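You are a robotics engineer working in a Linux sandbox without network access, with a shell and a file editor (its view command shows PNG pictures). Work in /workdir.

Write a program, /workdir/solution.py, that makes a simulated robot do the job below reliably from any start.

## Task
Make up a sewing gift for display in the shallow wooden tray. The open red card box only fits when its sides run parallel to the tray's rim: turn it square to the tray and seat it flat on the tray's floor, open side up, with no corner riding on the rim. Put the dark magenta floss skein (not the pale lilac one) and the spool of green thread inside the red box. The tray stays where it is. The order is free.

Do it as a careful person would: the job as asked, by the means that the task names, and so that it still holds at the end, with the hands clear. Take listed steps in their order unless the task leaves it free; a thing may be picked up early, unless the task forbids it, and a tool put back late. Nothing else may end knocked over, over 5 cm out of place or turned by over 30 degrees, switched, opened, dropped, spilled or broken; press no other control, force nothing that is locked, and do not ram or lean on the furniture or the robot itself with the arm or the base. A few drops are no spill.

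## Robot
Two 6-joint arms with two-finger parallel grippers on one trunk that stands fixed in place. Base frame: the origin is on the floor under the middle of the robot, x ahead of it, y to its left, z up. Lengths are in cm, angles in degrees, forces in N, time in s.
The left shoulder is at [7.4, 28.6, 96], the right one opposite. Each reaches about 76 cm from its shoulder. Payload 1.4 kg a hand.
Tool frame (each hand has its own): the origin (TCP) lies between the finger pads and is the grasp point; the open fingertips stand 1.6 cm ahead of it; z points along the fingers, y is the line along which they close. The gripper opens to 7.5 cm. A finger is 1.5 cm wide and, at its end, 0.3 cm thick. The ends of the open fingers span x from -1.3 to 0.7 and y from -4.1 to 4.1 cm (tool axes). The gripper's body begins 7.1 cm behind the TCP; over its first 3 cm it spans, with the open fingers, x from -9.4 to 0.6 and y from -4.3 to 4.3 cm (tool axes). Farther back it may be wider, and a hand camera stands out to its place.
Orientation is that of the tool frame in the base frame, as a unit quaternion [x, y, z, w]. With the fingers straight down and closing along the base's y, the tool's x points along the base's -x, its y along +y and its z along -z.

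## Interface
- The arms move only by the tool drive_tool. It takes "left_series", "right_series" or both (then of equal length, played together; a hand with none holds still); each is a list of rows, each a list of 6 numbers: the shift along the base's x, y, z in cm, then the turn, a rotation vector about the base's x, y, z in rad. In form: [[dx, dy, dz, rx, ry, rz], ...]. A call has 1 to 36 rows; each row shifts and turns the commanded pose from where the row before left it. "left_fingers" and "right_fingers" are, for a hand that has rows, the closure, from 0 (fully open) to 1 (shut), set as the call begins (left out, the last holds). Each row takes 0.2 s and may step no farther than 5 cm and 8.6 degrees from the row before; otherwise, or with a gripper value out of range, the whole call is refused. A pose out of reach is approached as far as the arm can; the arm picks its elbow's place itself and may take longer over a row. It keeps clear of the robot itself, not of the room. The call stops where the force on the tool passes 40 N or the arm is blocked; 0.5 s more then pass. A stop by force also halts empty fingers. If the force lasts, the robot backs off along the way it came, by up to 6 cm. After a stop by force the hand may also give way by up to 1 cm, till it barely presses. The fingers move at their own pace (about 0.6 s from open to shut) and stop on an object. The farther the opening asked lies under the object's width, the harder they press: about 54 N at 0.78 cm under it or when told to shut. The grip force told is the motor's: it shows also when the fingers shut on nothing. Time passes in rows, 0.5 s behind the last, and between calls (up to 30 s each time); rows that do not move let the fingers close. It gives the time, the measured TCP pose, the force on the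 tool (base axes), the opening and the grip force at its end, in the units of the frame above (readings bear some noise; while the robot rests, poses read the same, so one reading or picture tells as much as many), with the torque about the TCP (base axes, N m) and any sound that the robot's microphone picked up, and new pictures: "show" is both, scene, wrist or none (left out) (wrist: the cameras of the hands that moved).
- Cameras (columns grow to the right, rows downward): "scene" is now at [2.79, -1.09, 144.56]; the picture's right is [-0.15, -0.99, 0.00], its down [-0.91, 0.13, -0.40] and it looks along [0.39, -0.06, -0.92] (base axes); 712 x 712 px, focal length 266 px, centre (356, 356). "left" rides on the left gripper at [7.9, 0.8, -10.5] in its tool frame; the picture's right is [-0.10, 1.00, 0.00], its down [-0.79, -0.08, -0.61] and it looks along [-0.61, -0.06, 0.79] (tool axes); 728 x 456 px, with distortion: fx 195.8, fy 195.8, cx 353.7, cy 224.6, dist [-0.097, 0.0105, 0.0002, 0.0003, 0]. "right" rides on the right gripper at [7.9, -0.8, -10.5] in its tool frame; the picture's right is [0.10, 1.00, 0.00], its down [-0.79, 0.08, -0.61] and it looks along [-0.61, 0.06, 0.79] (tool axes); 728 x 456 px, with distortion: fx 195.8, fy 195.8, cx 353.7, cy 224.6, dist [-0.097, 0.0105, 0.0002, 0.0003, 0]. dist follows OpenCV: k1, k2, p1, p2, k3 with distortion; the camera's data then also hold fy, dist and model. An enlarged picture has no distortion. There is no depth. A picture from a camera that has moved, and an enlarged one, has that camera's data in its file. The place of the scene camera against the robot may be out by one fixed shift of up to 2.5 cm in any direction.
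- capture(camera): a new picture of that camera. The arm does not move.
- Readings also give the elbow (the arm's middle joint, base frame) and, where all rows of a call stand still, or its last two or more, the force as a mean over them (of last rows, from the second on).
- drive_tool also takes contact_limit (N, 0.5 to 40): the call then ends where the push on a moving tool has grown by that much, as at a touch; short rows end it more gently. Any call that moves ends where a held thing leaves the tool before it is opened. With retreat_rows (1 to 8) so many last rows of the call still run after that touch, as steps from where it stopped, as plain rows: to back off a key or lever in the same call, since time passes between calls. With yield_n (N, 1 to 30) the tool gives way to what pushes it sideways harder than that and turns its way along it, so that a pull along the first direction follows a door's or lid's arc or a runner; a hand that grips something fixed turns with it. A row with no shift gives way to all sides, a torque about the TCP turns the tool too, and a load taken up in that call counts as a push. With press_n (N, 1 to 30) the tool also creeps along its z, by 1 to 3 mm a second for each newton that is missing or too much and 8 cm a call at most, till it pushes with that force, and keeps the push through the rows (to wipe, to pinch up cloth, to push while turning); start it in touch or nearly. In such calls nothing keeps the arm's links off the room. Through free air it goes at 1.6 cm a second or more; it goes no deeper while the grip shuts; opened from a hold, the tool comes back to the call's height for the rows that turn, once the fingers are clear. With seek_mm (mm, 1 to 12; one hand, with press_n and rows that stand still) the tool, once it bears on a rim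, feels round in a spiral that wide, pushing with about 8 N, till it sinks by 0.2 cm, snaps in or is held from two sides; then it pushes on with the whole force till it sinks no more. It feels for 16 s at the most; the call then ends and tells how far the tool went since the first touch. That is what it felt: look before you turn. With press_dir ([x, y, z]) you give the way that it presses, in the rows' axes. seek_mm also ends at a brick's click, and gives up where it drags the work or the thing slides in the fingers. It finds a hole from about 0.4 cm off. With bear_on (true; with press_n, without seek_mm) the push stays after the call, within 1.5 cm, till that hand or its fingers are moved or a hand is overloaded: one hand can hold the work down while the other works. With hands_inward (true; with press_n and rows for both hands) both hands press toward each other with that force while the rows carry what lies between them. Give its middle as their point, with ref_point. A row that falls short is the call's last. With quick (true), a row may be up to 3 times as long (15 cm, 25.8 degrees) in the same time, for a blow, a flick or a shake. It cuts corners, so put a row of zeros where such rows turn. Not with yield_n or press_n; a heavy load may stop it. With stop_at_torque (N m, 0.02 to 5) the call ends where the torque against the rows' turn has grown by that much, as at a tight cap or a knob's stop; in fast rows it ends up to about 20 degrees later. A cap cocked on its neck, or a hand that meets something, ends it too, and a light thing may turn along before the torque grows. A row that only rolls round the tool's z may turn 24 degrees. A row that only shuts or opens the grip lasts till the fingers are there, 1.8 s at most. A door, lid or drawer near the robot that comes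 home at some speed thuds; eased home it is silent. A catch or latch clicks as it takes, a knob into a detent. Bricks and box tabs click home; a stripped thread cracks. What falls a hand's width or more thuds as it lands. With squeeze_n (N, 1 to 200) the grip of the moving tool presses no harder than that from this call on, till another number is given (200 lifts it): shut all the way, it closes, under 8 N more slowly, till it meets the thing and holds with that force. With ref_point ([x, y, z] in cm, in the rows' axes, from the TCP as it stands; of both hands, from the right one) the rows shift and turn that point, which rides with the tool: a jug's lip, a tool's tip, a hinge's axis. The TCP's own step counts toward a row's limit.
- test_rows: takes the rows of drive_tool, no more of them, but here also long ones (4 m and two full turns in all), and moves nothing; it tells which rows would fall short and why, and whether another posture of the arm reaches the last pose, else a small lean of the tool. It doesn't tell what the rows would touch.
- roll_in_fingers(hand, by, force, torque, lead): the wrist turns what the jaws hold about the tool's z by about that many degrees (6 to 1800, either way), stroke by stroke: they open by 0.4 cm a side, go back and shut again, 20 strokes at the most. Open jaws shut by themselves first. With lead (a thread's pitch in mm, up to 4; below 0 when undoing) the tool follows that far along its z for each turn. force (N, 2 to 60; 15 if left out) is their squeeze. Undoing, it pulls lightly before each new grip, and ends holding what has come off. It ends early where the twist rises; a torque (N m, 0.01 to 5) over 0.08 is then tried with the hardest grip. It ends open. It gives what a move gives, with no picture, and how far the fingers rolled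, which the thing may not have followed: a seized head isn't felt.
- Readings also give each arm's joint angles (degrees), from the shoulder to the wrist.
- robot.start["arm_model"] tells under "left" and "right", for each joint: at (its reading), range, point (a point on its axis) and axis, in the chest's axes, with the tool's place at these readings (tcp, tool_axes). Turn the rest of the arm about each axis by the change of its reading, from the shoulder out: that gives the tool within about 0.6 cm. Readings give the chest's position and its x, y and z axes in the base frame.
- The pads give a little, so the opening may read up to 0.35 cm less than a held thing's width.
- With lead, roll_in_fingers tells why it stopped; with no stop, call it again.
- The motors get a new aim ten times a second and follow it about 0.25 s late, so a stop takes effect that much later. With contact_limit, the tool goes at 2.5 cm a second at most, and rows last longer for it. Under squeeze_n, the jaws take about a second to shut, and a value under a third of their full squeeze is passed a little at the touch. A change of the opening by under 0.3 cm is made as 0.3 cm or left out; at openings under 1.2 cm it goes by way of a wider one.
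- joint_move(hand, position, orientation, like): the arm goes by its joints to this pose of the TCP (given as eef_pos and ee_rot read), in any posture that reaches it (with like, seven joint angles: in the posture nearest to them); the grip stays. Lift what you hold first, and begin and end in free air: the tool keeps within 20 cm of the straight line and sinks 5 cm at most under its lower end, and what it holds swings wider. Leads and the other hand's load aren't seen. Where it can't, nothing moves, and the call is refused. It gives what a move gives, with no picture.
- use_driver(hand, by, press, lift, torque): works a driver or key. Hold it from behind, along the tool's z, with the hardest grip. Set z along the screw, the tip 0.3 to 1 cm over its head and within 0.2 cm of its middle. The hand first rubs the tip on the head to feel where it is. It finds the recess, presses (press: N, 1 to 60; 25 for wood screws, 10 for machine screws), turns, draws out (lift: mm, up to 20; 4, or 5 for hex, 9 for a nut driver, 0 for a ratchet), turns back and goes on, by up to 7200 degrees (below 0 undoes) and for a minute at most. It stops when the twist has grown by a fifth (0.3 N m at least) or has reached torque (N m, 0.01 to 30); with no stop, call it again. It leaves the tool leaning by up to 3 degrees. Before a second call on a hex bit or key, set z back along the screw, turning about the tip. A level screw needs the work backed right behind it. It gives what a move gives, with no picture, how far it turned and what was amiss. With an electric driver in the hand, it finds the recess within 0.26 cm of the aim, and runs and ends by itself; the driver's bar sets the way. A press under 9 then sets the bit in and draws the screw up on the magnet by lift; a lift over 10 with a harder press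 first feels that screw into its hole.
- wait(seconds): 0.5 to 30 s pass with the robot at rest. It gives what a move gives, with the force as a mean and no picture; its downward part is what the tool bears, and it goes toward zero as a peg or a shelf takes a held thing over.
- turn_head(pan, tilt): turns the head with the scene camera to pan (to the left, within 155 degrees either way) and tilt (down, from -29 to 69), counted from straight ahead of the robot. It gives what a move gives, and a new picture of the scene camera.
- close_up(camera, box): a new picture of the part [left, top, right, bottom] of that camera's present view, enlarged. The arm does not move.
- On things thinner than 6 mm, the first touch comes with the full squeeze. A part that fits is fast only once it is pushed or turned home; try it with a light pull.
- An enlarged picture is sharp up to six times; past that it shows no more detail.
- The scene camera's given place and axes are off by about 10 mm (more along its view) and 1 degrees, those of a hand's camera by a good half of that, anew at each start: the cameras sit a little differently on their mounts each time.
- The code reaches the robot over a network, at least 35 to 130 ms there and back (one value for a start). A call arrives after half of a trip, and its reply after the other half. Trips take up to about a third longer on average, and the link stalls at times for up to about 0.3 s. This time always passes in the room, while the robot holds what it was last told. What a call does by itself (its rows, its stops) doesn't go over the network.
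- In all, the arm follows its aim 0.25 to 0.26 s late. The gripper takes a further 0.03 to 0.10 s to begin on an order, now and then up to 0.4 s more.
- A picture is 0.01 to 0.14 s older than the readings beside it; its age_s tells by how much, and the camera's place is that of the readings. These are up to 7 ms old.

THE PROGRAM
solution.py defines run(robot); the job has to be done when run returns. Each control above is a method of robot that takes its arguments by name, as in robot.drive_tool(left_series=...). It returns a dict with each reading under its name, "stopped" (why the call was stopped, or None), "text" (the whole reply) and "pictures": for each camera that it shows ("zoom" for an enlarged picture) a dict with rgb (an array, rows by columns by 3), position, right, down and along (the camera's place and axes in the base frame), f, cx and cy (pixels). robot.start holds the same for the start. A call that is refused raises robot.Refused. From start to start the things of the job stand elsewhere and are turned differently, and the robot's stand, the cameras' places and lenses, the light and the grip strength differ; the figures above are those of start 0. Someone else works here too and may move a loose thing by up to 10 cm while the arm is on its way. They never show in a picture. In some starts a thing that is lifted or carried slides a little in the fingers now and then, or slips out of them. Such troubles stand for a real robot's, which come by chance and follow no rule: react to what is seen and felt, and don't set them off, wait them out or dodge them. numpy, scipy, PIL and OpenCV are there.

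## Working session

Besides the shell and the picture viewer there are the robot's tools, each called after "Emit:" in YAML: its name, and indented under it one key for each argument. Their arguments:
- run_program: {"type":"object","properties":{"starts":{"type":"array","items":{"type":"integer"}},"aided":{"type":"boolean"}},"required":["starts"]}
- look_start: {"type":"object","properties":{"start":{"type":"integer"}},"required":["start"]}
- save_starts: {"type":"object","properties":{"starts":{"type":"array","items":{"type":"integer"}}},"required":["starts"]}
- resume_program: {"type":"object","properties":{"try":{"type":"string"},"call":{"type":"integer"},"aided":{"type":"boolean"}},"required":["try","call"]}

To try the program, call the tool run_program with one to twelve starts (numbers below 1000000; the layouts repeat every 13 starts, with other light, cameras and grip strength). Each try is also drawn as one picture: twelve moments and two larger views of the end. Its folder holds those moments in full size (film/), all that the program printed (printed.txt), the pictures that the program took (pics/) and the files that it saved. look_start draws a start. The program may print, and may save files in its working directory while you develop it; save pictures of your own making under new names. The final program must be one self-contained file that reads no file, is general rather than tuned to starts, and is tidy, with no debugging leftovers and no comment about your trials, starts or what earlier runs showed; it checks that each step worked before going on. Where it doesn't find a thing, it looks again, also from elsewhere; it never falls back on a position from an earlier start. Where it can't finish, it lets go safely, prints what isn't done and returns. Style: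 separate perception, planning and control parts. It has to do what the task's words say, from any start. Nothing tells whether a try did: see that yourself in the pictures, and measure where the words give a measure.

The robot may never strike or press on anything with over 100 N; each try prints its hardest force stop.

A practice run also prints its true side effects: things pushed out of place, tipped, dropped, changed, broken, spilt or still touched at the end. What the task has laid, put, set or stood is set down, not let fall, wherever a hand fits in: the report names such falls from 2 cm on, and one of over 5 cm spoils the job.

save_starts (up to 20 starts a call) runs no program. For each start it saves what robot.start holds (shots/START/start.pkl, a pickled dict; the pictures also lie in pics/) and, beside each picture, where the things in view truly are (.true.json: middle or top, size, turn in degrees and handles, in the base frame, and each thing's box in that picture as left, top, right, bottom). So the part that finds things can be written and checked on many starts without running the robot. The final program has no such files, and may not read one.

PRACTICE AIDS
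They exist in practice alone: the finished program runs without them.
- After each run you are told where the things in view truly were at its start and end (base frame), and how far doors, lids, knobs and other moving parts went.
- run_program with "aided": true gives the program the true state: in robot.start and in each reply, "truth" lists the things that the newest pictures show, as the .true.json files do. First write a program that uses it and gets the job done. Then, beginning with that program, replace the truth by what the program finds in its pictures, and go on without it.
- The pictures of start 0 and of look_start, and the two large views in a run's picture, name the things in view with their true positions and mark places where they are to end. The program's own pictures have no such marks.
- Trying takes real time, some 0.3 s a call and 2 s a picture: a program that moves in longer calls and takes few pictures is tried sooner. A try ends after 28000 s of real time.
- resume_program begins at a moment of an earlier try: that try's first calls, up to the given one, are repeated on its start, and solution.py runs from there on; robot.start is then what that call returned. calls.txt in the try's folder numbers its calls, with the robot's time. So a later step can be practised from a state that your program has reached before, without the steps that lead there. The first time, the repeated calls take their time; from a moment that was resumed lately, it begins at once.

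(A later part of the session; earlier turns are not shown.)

View /workdir/tmp/a.png

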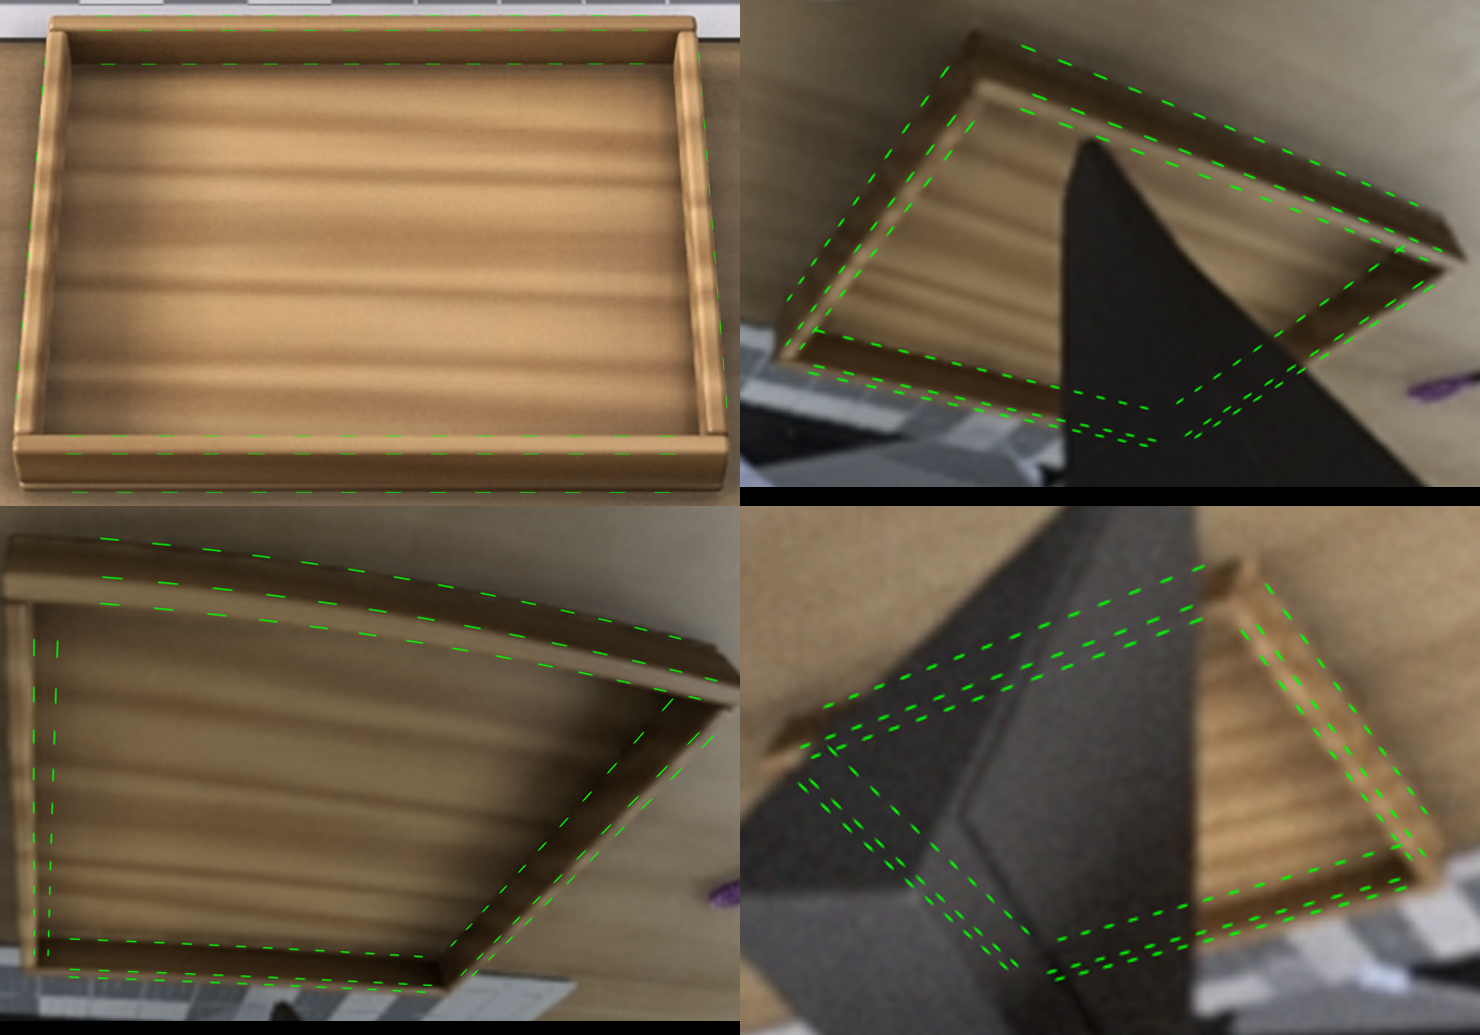

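```bash
cd /workdir; ls -la . dev runs; cat dev/p1_base.py
```

```text
.:
total 36
drwxr-xr-x  8 agent agent 4096 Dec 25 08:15 .
drwxr-xr-x 22 root  root  4096 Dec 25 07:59 ..
drwxr-xr-x  2 agent agent 4096 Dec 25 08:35 dev
drwxr-xr-x  2 agent agent 4096 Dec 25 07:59 pics
drwxr-xr-x 17 agent agent 4096 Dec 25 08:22 runs
drwxr-xr-x 15 agent agent 4096 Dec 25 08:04 shots
-rw-r--r--  1 agent agent 3306 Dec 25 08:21 solution.py
drwxr-xr-x  3 agent agent 4096 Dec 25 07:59 start0
drwxr-xr-x  2 agent agent 4096 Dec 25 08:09 tmp

dev:
total 128
drwxr-xr-x 2 agent agent  4096 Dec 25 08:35 .
drwxr-xr-x 8 agent agent  4096 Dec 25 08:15 ..
-rw-r--r-- 1 agent agent   225 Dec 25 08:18 data.py
-rw-r--r-- 1 agent agent   989 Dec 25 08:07 kin0.py
-rw-r--r-- 1 agent agent   824 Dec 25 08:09 mont.py
-rw-r--r-- 1 agent agent  3009 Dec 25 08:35 p1_base.py
-rw-r--r-- 1 agent agent 16508 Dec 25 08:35 p2_fit.py
-rw-r--r-- 1 agent agent  9748 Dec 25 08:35 p3_find.py
-rw-r--r-- 1 agent agent  4005 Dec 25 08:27 p4_arm.py
-rw-r--r-- 1 agent agent 33270 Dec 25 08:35 sol.py
-rw-r--r-- 1 agent agent  1212 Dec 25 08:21 t1.py
-rw-r--r-- 1 agent agent  2244 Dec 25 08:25 t2.py
-rw-r--r-- 1 agent agent   836 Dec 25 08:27 t3.py
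-rw-r--r-- 1 agent agent  2065 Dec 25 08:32 t4.py
-rw-r--r-- 1 agent agent  1147 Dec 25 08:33 t5.py
-rw-r--r-- 1 agent agent  1116 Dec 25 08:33 t6.py
-rw-r--r-- 1 agent agent  2373 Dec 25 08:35 t7.py
-rw-r--r-- 1 agent agent   775 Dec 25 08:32 viz.py

runs:
total 68
drwxr-xr-x 17 agent agent 4096 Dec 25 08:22 .
drwxr-xr-x  8 agent agent 4096 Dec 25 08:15 ..
drwxr-xr-x  4 agent agent 4096 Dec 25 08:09 002_start0
drwxr-xr-x  4 agent agent 4096 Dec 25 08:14 003_start13
drwxr-xr-x  4 agent agent 4096 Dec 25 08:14 003_start14
drwxr-xr-x  4 agent agent 4096 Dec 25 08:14 003_start15
drwxr-xr-x  4 agent agent 4096 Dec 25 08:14 003_start16
drwxr-xr-x  4 agent agent 4096 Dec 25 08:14 003_start17
drwxr-xr-x  4 agent agent 4096 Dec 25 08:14 003_start18
drwxr-xr-x  4 agent agent 4096 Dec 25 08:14 003_start19
drwxr-xr-x  4 agent agent 4096 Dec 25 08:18 004_start13
drwxr-xr-x  4 agent agent 4096 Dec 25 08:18 004_start14
drwxr-xr-x  4 agent agent 4096 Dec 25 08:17 004_start15
drwxr-xr-x  4 agent agent 4096 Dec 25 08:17 004_start16
drwxr-xr-x  4 agent agent 4096 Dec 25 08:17 004_start17
drwxr-xr-x  4 agent agent 4096 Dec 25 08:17 004_start19
drwxr-xr-x  4 agent agent 4096 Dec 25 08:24 005_start15
"""Make up a sewing gift: seat the red card box in the wooden tray, then lay the
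magenta skein and stand the spool of green thread in it.

Lengths are in cm and angles in degrees; a pose is a 4 x 4 matrix. The file has
four parts: geometry, perception, planning and control.
"""
from dataclasses import dataclass
from functools import cached_property
from itertools import product

import cv2
import numpy as np
from scipy import ndimage
from scipy.optimize import least_squares
from scipy.spatial.transform import Rotation

# The things. Each has its origin in the middle of its foot, x along its length.
BOX = np.array([15.0, 13.0, 3.5])
BOX_WALL = 0.15
TRAY = np.array([19.0, 15.0, 2.2])
TRAY_WALL, TRAY_FLOOR = 0.8, 0.3
RIM_WIDTH, RIM_HEIGHT, RIM_ROUNDING, RIM_CREASE, RIM_UNDERCUT = 0.7, 2.2, 0.25, 0.6, 0.15  # as the rim looks
SPOOL_HEIGHT, SPOOL_RADIUS, THREAD_RADIUS, FLANGE = 4.3, 1.4, 1.2, 0.3
SKEIN_LENGTH, SKEIN_WIDTH, SKEIN_HEIGHT = 16.0, 1.3, 0.9

MAGENTA_DEPTH = 1.6  # the least ratio of blue to green in the dark skein

# The part of the bench that is searched: x from, to and y from, to.
WORK_AREA = np.array([[28.0, 76.0], [-56.0, 56.0]])

# The gripper, in its tool frame.
FULL_OPENING = 7.5
FINGER_END = np.array([0.05, 0.0, 1.42])    # middle of the edge that ends a finger
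FINGER_CORNER = np.array([0.65, 0.17, 0.85])  # as the hand camera sees it; y counts from the pad


class Trouble(Exception):
    """A step did not go as planned."""


# ----------------------------------------------------------------------------
# Geometry
# ----------------------------------------------------------------------------

def shift(x=0.0, y=0.0, z=0.0):
    pose = np.eye(4)
    pose[:3, 3] = x, y, z
    return pose


def turn(x=0.0, y=0.0, z=0.0):
    """The pose turned by the rotation vector (x, y, z)."""
    pose = np.eye(4)
    pose[:3, :3] = Rotation.from_rotvec([x, y, z], degrees=True).as_matrix()
    return pose


def nudge(step):
    """The pose for a shift (first three numbers) and a turn (last three)."""
    return shift(*step[:3]) @ turn(*step[3:])


def step_of(pose):
    return np.r_[pose[:3, 3], Rotation.from_matrix(pose[:3, :3]).as_rotvec(degrees=True)]


def inverse(pose):
    return np.linalg.inv(pose)


def carry(pose, points):
    return np.asarray(points, float) @ pose[:3, :3].T + pose[:3, 3]


def unit(vectors):
    return vectors / np.maximum(np.linalg.norm(vectors, axis=-1, keepdims=True), 1e-9)


def heading(pose):
    return np.degrees(np.arctan2(pose[1, 0], pose[0, 0]))


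def lean(pose):
    return np.degrees(np.arccos(np.clip(pose[2, 2], -1, 1)))


def wrap(angle, period=360.0):
    return (angle + period / 2) % period - period / 2


def level(pose, height):
    """The pose stood upright at this height."""
    return shift(pose[0, 3], pose[1, 3], height) @ turn(z=heading(pose))


def corners(size):
    """The eight corners of a block that stands on its origin."""
    return np.array(list(product((-0.5, 0.5), (-0.5, 0.5), (0.0, 1.0)))) * size
```

```bash
cd /workdir; cat dev/p2_fit.py
```

```text
# ----------------------------------------------------------------------------
# Perception: pictures
# ----------------------------------------------------------------------------

class View:
    """A picture with its lens and the camera's pose."""

    def __init__(self, picture):
        self.rgb = np.asarray(picture["rgb"], np.float32)
        self.focal = np.array([picture["f"], picture.get("fy", picture["f"])], float)
        self.centre = np.array([picture["cx"], picture["cy"]], float) - 0.5
        self.dist = np.asarray(picture.get("dist", np.zeros(5)), float)
        self.size = np.array(self.rgb.shape[1::-1])
        axes = np.column_stack([picture[axis] for axis in ("right", "down", "along")])
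        self.pose = shift(*picture["position"])
        self.pose[:3, :3] = Rotation.from_matrix(axes).as_matrix()

    def project(self, points):
        """Pixels of points given in the camera's frame."""
        depth = np.maximum(points[..., 2], 0.3)
        x, y = points[..., 0] / depth, points[..., 1] / depth
        k1, k2, p1, p2, k3 = self.dist
        r2 = x * x + y * y
        gain = 1 + r2 * (k1 + r2 * (k2 + r2 * k3))
        bent = np.stack([x * gain + 2 * p1 * x * y + p2 * (r2 + 2 * x * x),
                         y * gain + p1 * (r2 + 2 * y * y) + 2 * p2 * x * y], -1)
        return bent * self.focal + self.centre

    def pixels(self, points):
        """Pixels of points given in the world."""
        return self.project(carry(inverse(self.pose), points))

    def rays(self, pixels):
        """Directions of pixels in the camera's frame, with a depth of one."""
        flat = ((np.asarray(pixels, float) - self.centre) / self.focal).reshape(-1, 1, 2)
        stop = (cv2.TERM_CRITERIA_COUNT, 30, 0)
        flat = cv2.undistortPointsIter(flat, np.eye(3), self.dist, None, None, stop)[:, 0]
        return np.column_stack([flat, np.ones(len(flat))])

    def on_plane(self, pixels, height):
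        """Where the pixels' rays meet the level plane at this height."""
        rays = self.rays(pixels) @ self.pose[:3, :3].T
        reach = (height - self.pose[2, 3]) / np.minimum(rays[:, 2], -1e-3)
        return self.pose[:3, 3] + rays * reach[:, None]

    def shows(self, pixels, margin=2):
        return np.all((pixels >= margin) & (pixels < self.size - 1 - margin), axis=-1)

    @cached_property
    def smooth(self):
        return cv2.GaussianBlur(self.rgb, (0, 0), 0.7)

    @cached_property
    def colours(self):
        """Masks of the colours that tell the things apart."""
        r, g, b = np.moveaxis(self.smooth + 4, -1, 0)
        most, least = np.maximum(np.maximum(r, g), b), np.minimum(np.minimum(r, g), b)
        grey = most < 1.3 * least
        masks = {
            "red": (r > 1.55 * g) & (b > 0.9 * g) & (r > 1.35 * b),
            "magenta": (r > 1.25 * g) & (b > 1.45 * g) & (b > 0.85 * r) & (b > 60),
            "green": (g > 1.25 * r) & (g > 1.2 * b),
            "white": grey & (most > 120),
            "black": (most < 1.3 * least + 4) & (most < 105),
        }
        masks["wood"] = (r > 0.95 * g) & (g > 1.1 * b) & (r < 1.7 * g)
        return {name: mask.astype(np.float32) for name, mask in masks.items()}


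def sample(image, pixels):
    """The image's values at pixels of any shape."""
    rows = pixels.reshape(len(pixels), -1, 2).astype(np.float32)
    values = cv2.remap(image, rows[..., 0], rows[..., 1], cv2.INTER_LINEAR,
                       borderMode=cv2.BORDER_REPLICATE)
    return values.reshape(pixels.shape[:-1] + image.shape[2:])


# ----------------------------------------------------------------------------
# Perception: outlines of the things, as seen from an eye in the thing's frame
# ----------------------------------------------------------------------------

@dataclass
class Outline:
    """Short pieces of edge: their middles, half spans and ways out of the thing."""
    points: np.ndarray
    spans: np.ndarray
    outward: np.ndarray
    colour: np.ndarray

    def __getitem__(self, chosen):
        return Outline(*(part[chosen] for part in vars(self).values()))

    def moved(self, pose):
        axes = pose[:3, :3].T
        return Outline(carry(pose, self.points), self.spans @ axes, self.outward @ axes, self.colour)

    @staticmethod
    def join(outlines):
        return Outline(*(np.concatenate(parts) for parts in zip(*(vars(o).values() for o in outlines))))

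    @staticmethod
    def along(path, outward, colour):
        """The pieces between the successive points of a path."""
        points = (path[1:] + path[:-1]) / 2
        return Outline(points, (path[1:] - path[:-1]) / 2,
                       np.broadcast_to(outward, points.shape), np.full(len(points), colour))

    @staticmethod
    def straight(start, end, outward, colour, piece, trim=0.25):
        start, end = np.array(start, float), np.array(end, float)
        length, way = np.linalg.norm(end - start), unit(end - start)
        path = np.linspace(start + trim * way, end - trim * way, max(3, round(length / piece)) + 1)
        return Outline.along(path, outward, colour)


def hidden(points, eye, blocks):
    """Which points lie behind one of the blocks, each given by two corners."""
    rays = eye - points
    rays = np.where(np.abs(rays) < 1e-6, 1e-6, rays)
    result = np.zeros(len(points), bool)
    for low, high in blocks:
        a, b = (np.array(low) - points) / rays, (np.array(high) - points) / rays
        enter, leave = np.minimum(a, b).max(1), np.maximum(a, b).min(1)
        result |= (leave > np.maximum(enter, 0)) & (enter < 1)
    return result


def walls(size, thickness, inset=0.0):
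    """The four walls of an open box as blocks, each given by two corners."""
    blocks = []
    for k, side in product((0, 1), (-1, 1)):
        ends = np.array([-size / 2 + inset, size / 2 - inset])
        ends[:, k] = side * (size[k] / 2 - thickness + inset), side * (size[k] / 2 - inset)
        ends[:, 2] = 0, size[2] - inset
        blocks.append((ends.min(0), ends.max(0)))
    return blocks


def behind(outline_of, pose, blocks):
    """The outline less what the blocks hide; `pose` is the thing's pose among the blocks."""
    def visible(eye):
        outline = outline_of(eye)
        return outline[~hidden(carry(pose, outline.points), carry(pose, eye), blocks)]
    return visible


def box_outline(eye):
    """The box's silhouette, and the lit top edge of each wall turned to the eye."""
    middle, axes, edges = np.array([0, 0, BOX[2] / 2]), np.eye(3), []
    for k, a, b in product(range(3), (-1, 1), (-1, 1)):
        first, second = a * axes[(k + 1) % 3], b * axes[(k + 2) % 3]
        out = first + second
        point, half = middle + out * BOX / 2, axes[k] * BOX / 2
        seen = [(eye - point) @ face > 0 for face in (first, second)]
        if seen[0] != seen[1]:
            edges.append(Outline.straight(point - half, point + half, out, "red", 0.7))
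        elif all(seen) and out[2] > 0 and (eye - point) @ (out * [1, 1, 0]) > 3:
            edges.append(Outline.straight(point - half, point + half, -axes[2], "lip", 0.7))
    return Outline.join(edges)


def tray_outline(eye):
    """The two rounded top edges of each bar of the rim, and the foot of each face turned to the eye."""
    up, edges = np.array([0.0, 0.0, 1.0]), []
    for k, side in product((0, 1), (-1, 1)):
        out, way = side * np.eye(3)[k], np.eye(3)[1 - k]
        half, outer, inner = way * (TRAY[1 - k] / 2 - TRAY_WALL), out * TRAY / 2, out * (TRAY / 2 - RIM_WIDTH)
        for face, place, foot in ((out, outer, outer - out * RIM_UNDERCUT), (-out, inner, inner + up * RIM_CREASE)):
            axis = place - face * RIM_ROUNDING + up * (RIM_HEIGHT - RIM_ROUNDING)
            normal = unit(np.cross(way, eye - axis))
            normal = normal * np.sign(normal @ (face + up))
            facing = unit(eye - axis) @ face
            if facing > 0.15:
                edges.append(Outline.straight(foot - half, foot + half, face, "wood", 1.2))
                normal = unit(face + up)
            brow = axis + normal * RIM_ROUNDING
            if not 0.03 < facing <= 0.15:
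                edges.append(Outline.straight(brow - half, brow + half, face - up * (facing > 0), "wood", 1.2))
    outline = Outline.join(edges)
    return outline[~hidden(outline.points, eye, walls(TRAY, RIM_WIDTH, 0.2))]


def spool_outline(eye):
    """The sides of the thread, the flange turned to the eye and the near arc of the other."""
    toward = unit(np.array([eye[0], eye[1], 0.0]))
    across, up = np.array([-toward[1], toward[0], 0.0]), np.array([0.0, 0.0, 1.0])
    away = max(np.hypot(eye[0], eye[1]), SPOOL_RADIUS + 0.01)
    near, far = (SPOOL_HEIGHT, 0.0) if eye[2] > SPOOL_HEIGHT / 2 else (0.0, SPOOL_HEIGHT)
    inward, edges = np.sign(far - near), []
    for side in (-1, 1):
        cosine = THREAD_RADIUS / away
        normal = toward * cosine + side * across * np.sqrt(1 - cosine ** 2)
        line = normal * THREAD_RADIUS
        edges.append(Outline.straight(line + up * (near + inward * 1.3), line + up * (far - inward * 0.7),
                                      normal, "green", 0.35, trim=0))
    for height, first, last, way in ((near + inward * 0.05, 100, 260, -inward),
                                     (near + inward * (FLANGE - 0.05), -75, 75, inward),
                                     (far - inward * 0.05, -75, 75, inward)):
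        angles = np.radians(np.linspace(first, last, 13))[:, None]
        ring = np.cos(angles) * toward + np.sin(angles) * across
        edges.append(Outline.along(ring * (SPOOL_RADIUS - 0.02) + up * height,
                                   ring[1:] + ring[:-1] + way * up, "white"))
    return Outline.join(edges)


# ----------------------------------------------------------------------------
# Perception: fitting an outline to a picture
# ----------------------------------------------------------------------------

@dataclass
class Fit:
    """A pose, how many pieces of outline the picture bears out, and their share of those in sight."""
    pose: np.ndarray
    matched: int
    share: float

    def good(self, matched, share=0.6):
        return self.matched >= matched and self.share >= share


def lay_out(view, outline, pose):
    """The pieces that fall into the picture, with their pixels and outward normals there."""
    points = carry(pose, outline.points)
    pixels = view.project(points)
    spans = view.project(carry(pose, outline.points + outline.spans)) - pixels
    normals = unit(spans[:, ::-1] * [1, -1])
    outward = view.project(carry(pose, outline.points + 0.05 * outline.outward)) - pixels
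    normals *= np.where(np.sum(normals * outward, 1) < 0, -1, 1)[:, None]
    keep = view.shows(pixels, 4) & (points[:, 2] > 1)
    return outline[keep], pixels[keep], spans[keep], normals[keep]


def edge_strengths(view, outline, pixels, spans, normals, offsets):
    """How much each offset across each piece looks like its edge, and where something covers it."""
    across = pixels[:, None] + offsets[None, :, None] * normals[:, None]
    grid = across[:, :, None] + np.linspace(-0.9, 0.9, 7)[:, None] * spans[:, None, None]
    profile = np.log(sample(view.smooth, grid).mean(2) + 25)
    slope = np.gradient(profile, offsets, axis=1)
    grey = slope.mean(2, keepdims=True)
    strength = np.linalg.norm(grey + 3 * (slope - grey), axis=2)
    inside, outside = across - 2.5 * normals[:, None], across + 2.5 * normals[:, None]
    covered, masks = np.zeros(strength.shape, bool), view.colours
    for colour in np.unique(outline.colour):
        rows, cover = outline.colour == colour, masks["black"]
        if colour == "lip":
            gate = sample(masks["red"], outside[rows]) * (grey[rows, :, 0] < 0)
        elif colour == "wood":
            gate = sample(masks["wood"], inside[rows])
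            cover = cover + masks["red"] + masks["magenta"]
        else:
            gate = sample(masks[colour], inside[rows]) * (1 - sample(masks[colour], outside[rows]))
        covered[rows] = sample(cover, inside[rows]) + sample(cover, outside[rows]) > 0.5
        strength[rows] *= gate > 0.3
    covered |= ~view.shows(across)
    return np.where(covered, 0, strength), covered


def match_edges(view, outline, pixels, spans, normals, search):
    """For each piece the offset of its likeliest edge, a weight, and whether it is in plain sight."""
    offsets = np.arange(-search - 1, search + 1.01, 0.5)
    strength, covered = edge_strengths(view, outline, pixels, spans, normals, offsets)
    before, middle, after = strength[:, :-2], strength[:, 1:-1], strength[:, 2:]
    peak = (middle >= before) & (middle > after) & (before > 0) & (after > 0)
    score = peak * middle * np.exp(-0.5 * (offsets[1:-1] / search) ** 2)
    rows, best = np.arange(len(score)), score.argmax(1)
    a, b, c = before[rows, best], middle[rows, best], after[rows, best]
    offset = offsets[1:-1][best] + 0.25 * np.clip((a - c) / np.minimum(a - 2 * b + c, -1e-6), -1, 1)
    weight = np.clip((score[rows, best] - 0.02) / 0.08, 0, 1)
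    return offset, weight, ~covered[:, len(offsets) // 2]


def slopes(function):
    """The change of a function of a pose step, per cm and per degree."""
    base = function(np.zeros(6))
    return np.column_stack([(function(0.01 * step) - base) / 0.01 for step in np.eye(6)])


def likeliest_pose(view, outline_of, guess, doubt):
    """Of many poses scattered round the guess, the one with the most edge under its outline.

    This settles which is which among faint edges that run side by side.
    """
    pose = inverse(view.pose) @ guess
    laid = lay_out(view, outline_of(inverse(pose)[:3, 3]), pose)
    outline, pixels, _, normals = laid
    if len(pixels) < 6:
        return guess
    slope = slopes(lambda step: np.sum(view.project(carry(pose @ nudge(step), outline.points)) * normals, 1))
    reach = np.clip(3 * np.linalg.norm(slope * doubt, axis=1).max(), 4, 60)
    offsets = np.arange(-reach, reach, 0.5)
    strength = edge_strengths(view, *laid, offsets)[0]
    strength = np.pad(np.sqrt(np.maximum(strength, 0.015)), ((0, 0), (1, 1)))
    dice, steps = np.random.default_rng(0), np.zeros((1, 6))
    for scatter, slack in ((1.0, 5), (0.4, 5), (0.25, 3), (0.15, 3), (0.08, 1), (0.04, 1)):
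        steps = np.vstack([steps, dice.choice(steps, 6000) + scatter * dice.normal(size=(6000, 6))])
        places = np.clip(np.round(2 * ((steps * doubt) @ slope.T + reach)).astype(int) + 1, 0, len(offsets) + 1)
        score = ndimage.maximum_filter1d(strength, slack, axis=1)[np.arange(len(pixels)), places].sum(1)
        steps = steps[np.argsort(0.15 * np.sum(steps ** 2, 1) - score)[:round(250 * scatter)]]
    return guess @ nudge(steps[0] * doubt)


def fit_outline(view, outline_of, guess, doubt, search=None):
    """Move a thing from its guessed pose in the world till its outline lies on the picture's edges.

    `doubt` is how far off the guess may be along and about the thing's own axes, and
    `search` how many pixels to each side plain edges are first looked for; without
    it, the fit begins at the likeliest pose.
    """
    start = guess if search else likeliest_pose(view, outline_of, guess, np.asarray(doubt))
    pose, guess, search = inverse(view.pose) @ start, inverse(view.pose) @ guess, search or 2.5
    stiffness = np.diag(1 / np.square(doubt))
    for reach in [*np.geomspace(search, 2.5, 2 + round(np.log2(search))), 2]:
        laid = lay_out(view, outline_of(inverse(pose)[:3, 3]), pose)
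        outline, pixels, _, normals = laid
        if len(pixels) < 6:
            return Fit(view.pose @ guess, 0, 0.0)
        offset, weight, plain = match_edges(view, *laid, reach)
        edge = pixels + offset[:, None] * normals

        def miss(step):
            return np.sum((view.project(carry(pose @ nudge(step), outline.points)) - edge) * normals, 1)

        slope = slopes(miss)
        for width in np.geomspace(reach, max(0.6, reach / 5), 4):
            error = miss(np.zeros(6))
            pull = slope.T * (weight / (1 + (error / width) ** 2) ** 2 / max(1.0, reach / 3) ** 2)
            drift = step_of(inverse(guess) @ pose)
            pose = pose @ nudge(np.linalg.solve(pull @ slope + stiffness, -pull @ error - stiffness @ drift))
    good = (np.abs(miss(np.zeros(6))) < 1.0) & (weight > 0.1)
    return Fit(view.pose @ pose, int(good.sum()), good.sum() / max((plain | good).sum(), 1))


def best_fit(fits):
    return max(fits, key=lambda fit: fit.matched * fit.share, default=Fit(np.eye(4), 0, 0.0))
```

```bash
cd /workdir; cat dev/p3_find.py dev/p4_arm.py
```

```text
# ----------------------------------------------------------------------------
# Perception: finding the things
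# ----------------------------------------------------------------------------

def blobs(mask, least):
    """The pixels of each patch of a mask that has at least so many, largest first."""
    count, labels, stats, _ = cv2.connectedComponentsWithStats((mask > 0.5).astype(np.uint8))
    large = sorted((k for k in range(1, count) if stats[k, 4] >= least), key=lambda k: -stats[k, 4])
    return [np.argwhere(labels == k)[:, ::-1] for k in large]


def in_work_area(points):
    """Whether points of the bench lie where a hand could get at them."""
    (near, far), (right, left) = WORK_AREA
    x, y = points[..., 0], points[..., 1]
    return (x > near) & (x < far) & (y > right) & (y < left)


def guess_box(view):
    """A rough pose of the box: the one whose corners span the same as the largest red patch."""
    patches = blobs(view.colours["red"], 400)
    if not patches:
        return None
    angles = np.radians(np.arange(0, 360, 10))
    ways = np.stack([np.cos(angles), np.sin(angles)])
    extent = (patches[0] @ ways).max(0) + 0.5
    depth = view.focal[0] * np.sqrt(BOX[0] * BOX[1] / len(patches[0]))
    middle = carry(view.pose, view.rays(patches[0].mean(0))[0] * depth) - [0, 0, BOX[2] / 2]
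    results = []
    for angle in range(0, 180, 45):
        start = shift(*middle) @ turn(z=angle)

        def miss(step):
            span = (view.pixels(carry(start @ nudge(step), corners(BOX))) @ ways).max(0)
            return np.r_[span - extent, step[3:5] / 2]

        result = least_squares(miss, np.zeros(6), max_nfev=25)
        results.append((result.cost, start @ nudge(result.x)))
    return min(results, key=lambda result: result[0])[1]


def fit_box(view, guess, doubt, search, tray=None):
    """Fit the box, leaving out what the tray's rim hides of it."""
    outline = box_outline
    if tray is not None:
        outline = behind(box_outline, inverse(tray) @ guess, walls(TRAY + [0, 0, 0.15], TRAY_WALL))
    return fit_outline(view, outline, guess, doubt, search)


def rim_score(shade, wood, size, scale):
    """For each pixel of a plan view, how much an upright rectangle round it looks like a wooden rim."""
    score = 1.0
    for k in (0, 1):
        length = round((size[1 - k] - 2 * TRAY_WALL) * scale)
        window = (length // 2, 1) if k == 0 else (1, length // 2)
        edge = cv2.blur(np.roll(shade, 1, k) - np.roll(shade, -1, k), window)
        edge = cv2.blur(np.minimum(np.sqrt(cv2.transform(edge * edge, np.ones((1, 3)))), 0.4), window)
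        rim = cv2.blur(cv2.blur(wood, window), window)
        for side in (-1, 1):
            outer, middle, inner = (round(side * scale * (size[k] / 2 - part * RIM_WIDTH)) for part in (0.1, 0.5, 0.9))
            score = score * (np.roll(edge, outer, k) + np.roll(edge, inner, k)) * np.roll(rim, middle, k) ** 2
    return score


def guess_trays(view, bench, count=3):
    """Likely poses of the tray, from plan views at the rim's height turned every way."""
    scale, half = 5.0, np.linalg.norm(np.diff(WORK_AREA)) / 2
    steps = np.arange(-half, half, 1 / scale)
    grid = np.stack(np.meshgrid(steps, steps, 0.0, indexing="ij"), -1)[:, :, 0]
    points = grid + [*WORK_AREA.mean(1), bench + RIM_HEIGHT]
    pixels = view.pixels(points)
    shade = np.log(sample(view.smooth, pixels) + 25)
    layers = (3 * shade - 2 * shade.mean(2, keepdims=True), sample(view.colours["wood"], pixels),
              in_work_area(points).astype(np.float32))
    found = []
    for angle in np.arange(0, 90, 2.5):
        turning = cv2.getRotationMatrix2D((half * scale, half * scale), -angle, 1)
        shade, wood, area = (cv2.warpAffine(layer, turning, (len(steps),) * 2) for layer in layers)
        for quarter in (0, 1):
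            score = area * rim_score(shade, wood, TRAY[[quarter, 1 - quarter]], scale)
            best = np.unravel_index(score.argmax(), score.shape)
            pose = shift(*WORK_AREA.mean(1), bench) @ turn(z=angle) @ shift(*grid[best]) @ turn(z=90 * quarter)
            found.append((score[best], pose))
    poses = []
    for _, pose in sorted(found, key=lambda item: -item[0]):
        if all(np.linalg.norm(pose[:2, 3] - other[:2, 3]) > 1.5
               or abs(wrap(heading(pose) - heading(other), 180)) > 8 for other in poses):
            poses.append(pose)
    return poses[:count]


def guess_spools(view, bench):
    """Where green patches of the thread's size are."""
    places = []
    for patch in blobs(view.colours["green"], 12):
        points = view.on_plane(patch, bench + SPOOL_RADIUS)
        place = points.mean(0)
        if in_work_area(place) and 0.9 < np.linalg.norm(points - place, axis=1).max() < 5:
            places.append(place)
    return places


def lying_spool(middle, angle):
    return shift(*middle) @ turn(z=angle) @ turn(y=90) @ shift(z=-SPOOL_HEIGHT / 2)


def fit_spool(view, place, floor):
    """Fit the spool near a place, standing on the floor's height or else lying on it."""
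    pixel = view.pixels(place)[None]
    search = 1.0 * view.focal[0] / np.linalg.norm(place - view.pose[:3, 3])
    foot = shift(*view.on_plane(pixel, floor + 1.3)[0, :2], floor)
    standing = fit_outline(view, spool_outline, foot, [2, 2, 0.2, 1, 1, 0.1], search)
    if standing.good(25, 0.75):
        return standing
    middle = view.on_plane(pixel, floor + SPOOL_RADIUS)[0]
    lying = [fit_outline(view, spool_outline, lying_spool(middle, angle), [0.2, 2, 2, 20, 2, 0.1], search)
             for angle in range(0, 180, 20)]
    return best_fit([standing, *lying])


def magenta_points(view, height):
    """The deep magenta pixels, as points on a level plane; pale lilac is left out."""
    mask = cv2.morphologyEx(view.colours["magenta"], cv2.MORPH_OPEN, np.ones((2, 2)), anchor=(0, 0))
    patches = [patch for patch in blobs(mask, 6)
               if np.median(view.smooth[patch[:, 1], patch[:, 0]] @ [0, -MAGENTA_DEPTH, 1]) > 0]
    return view.on_plane(np.concatenate(patches), height) if patches else np.zeros((0, 3))


def strand(points):
    """The pose of the middle of a row of points, with x along it, and its length."""
    near = np.ones(len(points), bool)
    for width in (2.0, 1.2, 1.0):
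        middle = points[near].mean(0)
        way = np.linalg.svd((points[near] - middle)[:, :2], full_matrices=False)[2][0]
        across = np.abs((points - middle)[:, :2] @ [-way[1], way[0]])
        near = across <= max(width, np.percentile(across, 30))
    low, high = np.percentile((points[near] - middle)[:, :2] @ way, [0.2, 99.8])
    pose = shift(*middle) @ turn(z=np.degrees(np.arctan2(way[1], way[0]))) @ shift((low + high) / 2)
    return pose, high - low, near.mean()


def find_skein(view, floor):
    """The pose of the skein that lies in full view at the floor's height, or None."""
    points = magenta_points(view, floor + SKEIN_HEIGHT / 2)
    points = points[in_work_area(points)]
    if len(points) < 30:
        return None
    cells = np.round((points[:, :2] - points[:, :2].min(0)) * 2).astype(int)
    grid = np.zeros(cells.max(0) + 1, bool)
    grid[tuple(cells.T)] = True
    groups = ndimage.label(ndimage.maximum_filter(grid, 8))[0][tuple(cells.T)]
    for group in np.argsort(-np.bincount(groups))[:3]:
        if np.sum(groups == group) >= 30:
            pose, length, straight = strand(points[groups == group])
            if abs(length - SKEIN_LENGTH) < 3 and straight > 0.8:
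                return level(pose, floor)
    return None


def track_skein(view, guess):
    """The skein's pose near a guess, reckoned from the end nearer to the camera, or None."""
    points = carry(inverse(guess), magenta_points(view, guess[2, 3] + SKEIN_HEIGHT / 2))
    points = points[(np.abs(points[:, 0]) < SKEIN_LENGTH / 2 + 4) & (np.abs(points[:, 1]) < 3.5)]
    if len(points) < 40:
        return None
    pose, length, _ = strand(points * [1, 1, 0])
    pose = guess @ pose @ turn(z=180 * (pose[0, 0] < 0))
    if length < 4:
        return None
    toward = np.sign(carry(inverse(pose), view.pose[:3, 3])[0])
    return pose @ shift(toward * (length - SKEIN_LENGTH) / 2)


def sight(view, landmarks, pivot, doubt, search=None):
    """Fit the camera's pose to things of known pose, given as pairs of outline and pose.

    `doubt` is how far the camera may be shifted, and turned about the pivot.
    """
    frame = shift(*pivot)
    placed = [(outline_of, inverse(frame) @ pose) for outline_of, pose in landmarks]

    def outline(eye):
        return Outline.join([of(carry(inverse(pose), eye)).moved(pose) for of, pose in placed])

    fit = fit_outline(view, outline, frame, np.repeat(doubt, 3), search)
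    return Fit(frame @ inverse(fit.pose) @ view.pose, fit.matched, fit.share)


def camera_from_fingers(view, camera, opening):
    """The hand camera's pose in the tool frame, put right by where it sees the fingertips."""
    mask = cv2.morphologyEx(view.colours["black"], cv2.MORPH_OPEN, np.ones((3, 3)))
    fingers = blobs(mask, 3000)
    if len(fingers) != 2:
        return None
    tips = []
    for finger in fingers:
        rays = view.rays(finger) @ camera[:3, :3].T
        rise = np.arctan2(rays[:, 2], -rays[:, 0])
        tip = unit(rays[rise > rise.max() - 0.004]).mean(0)
        tips.append(tip / np.hypot(tip[0], tip[2]))
    first, second = sorted(tips, key=lambda tip: tip[1])
    distance = (opening + 2 * FINGER_CORNER[1]) / (second[1] - first[1])
    better = camera.copy()
    better[:3, 3] = FINGER_CORNER * [1, 0, 1] - distance * (first + second) / 2
    askew = distance * np.linalg.norm((second - first)[[0, 2]])
    return better if askew < 0.25 and np.linalg.norm(better[:3, 3] - camera[:3, 3]) < 3.5 else None


# ----------------------------------------------------------------------------
# Planning: the arm
# ----------------------------------------------------------------------------

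def tool_pose(point, facing=0.0, tilt=0.0, roll=0.0):
    """The tool pointing down, its camera looking along `facing`, its fingers tilted that way."""
    return shift(*point) @ turn(z=facing) @ turn(x=roll) @ turn(y=180 - tilt)


def between(start, end, part):
    """The pose part of the way from start to end."""
    rotation = step_of(end @ inverse(start))[3:]
    pose = turn(*(part * rotation)) @ start
    pose[:3, 3] = start[:3, 3] + part * (end[:3, 3] - start[:3, 3])
    return pose


class Arm:
    """Kinematics of an arm: a swivel, three hinges in one plane, a wrist yaw and a roll."""

    def __init__(self, model, chest):
        used = [i for i, axis in enumerate(model["axis"]) if np.any(axis)]
        self.points = np.array(model["point"])[used] + chest
        self.axes = unit(np.array(model["axis"])[used])
        self.limits = np.array(model["range"])[used] - np.array(model["at"])[used, None]
        self.home = shift(*(np.array(model["tcp"]) + chest))
        self.home[:3, :3] = Rotation.from_matrix(np.transpose(model["tool_axes"])).as_matrix()
        points, axes = self.points, self.axes
        along = np.linalg.lstsq(np.column_stack([axes[4], -axes[5]]), points[5] - points[4], rcond=None)[0]
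        wrist = points[4] + along[0] * axes[4]
        self.wrist = carry(inverse(self.home), wrist)
        self.shoulder = np.linalg.norm((points[1] - points[0])[:2])
        self.links = np.linalg.norm([points[2] - points[1], points[3] - points[2], wrist - points[3]], axis=1)
        side = axes[1] * np.sign(np.cross(wrist - points[0], axes[1])[2])
        self.signs = np.sign([axes[0, 2], axes[1] @ side, axes[2] @ side, axes[3] @ side,
                              axes[4] @ np.cross(self.home[:3, 2], side), axes[5] @ self.home[:3, 2]])
        self.at_home = self._solve(self.home)[0]

    def _solve(self, poses):
        """The six angles of tool poses, and how much more the elbow could stretch."""
        upper, fore, last = self.links
        wrist = poses[..., :3, :3] @ self.wrist + poses[..., :3, 3]
        x, y = wrist[..., 0] - self.points[0, 0], wrist[..., 1] - self.points[0, 1]
        swivel = np.arctan2(y, x)
        side = np.stack([-np.sin(swivel), np.cos(swivel), 0 * swivel], -1)
        tool_x, tool_y, tool_z = (poses[..., :3, k] for k in range(3))
        dip = np.arctan2(-tool_z[..., 2], tool_z[..., 0] * np.cos(swivel) + tool_z[..., 1] * np.sin(swivel))
        out = np.hypot(x, y) - self.shoulder - last * np.cos(dip)
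        up = wrist[..., 2] - self.points[1, 2] + last * np.sin(dip)
        span = np.hypot(out, up)
        elbow = np.arccos(np.clip((span ** 2 - upper ** 2 - fore ** 2) / (2 * upper * fore), -1, 1))
        lift = -np.arctan2(up, out) - np.arctan2(fore * np.sin(elbow), upper + fore * np.cos(elbow))
        yaw = np.arcsin(np.clip(np.sum(tool_z * side, -1), -1, 1))
        roll = np.arctan2(np.sum(tool_x * side, -1), np.sum(tool_y * side, -1))
        return np.degrees(np.stack([swivel, lift, elbow, dip - lift - elbow, yaw, roll], -1)), upper + fore - span

    def joints(self, poses):
        """Joint angles of tool poses, counted from those at the start."""
        return self.signs * (self._solve(poses)[0] - self.at_home)

    def pose(self, joints):
        pose = np.eye(4)
        for point, axis, angle in zip(self.points, self.axes, joints):
            pose = pose @ shift(*point) @ turn(*(angle * axis)) @ shift(*-point)
        return pose @ self.home

    def room(self, poses):
        """How far within reach tool poses are, in cm; four degrees of a joint count as one."""
        angles, stretch = self._solve(poses)
        joints = self.signs * (angles - self.at_home)
        spare = np.minimum(joints - self.limits[:, 0], self.limits[:, 1] - joints).min(-1)
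        return np.minimum(stretch, spare / 4)
```

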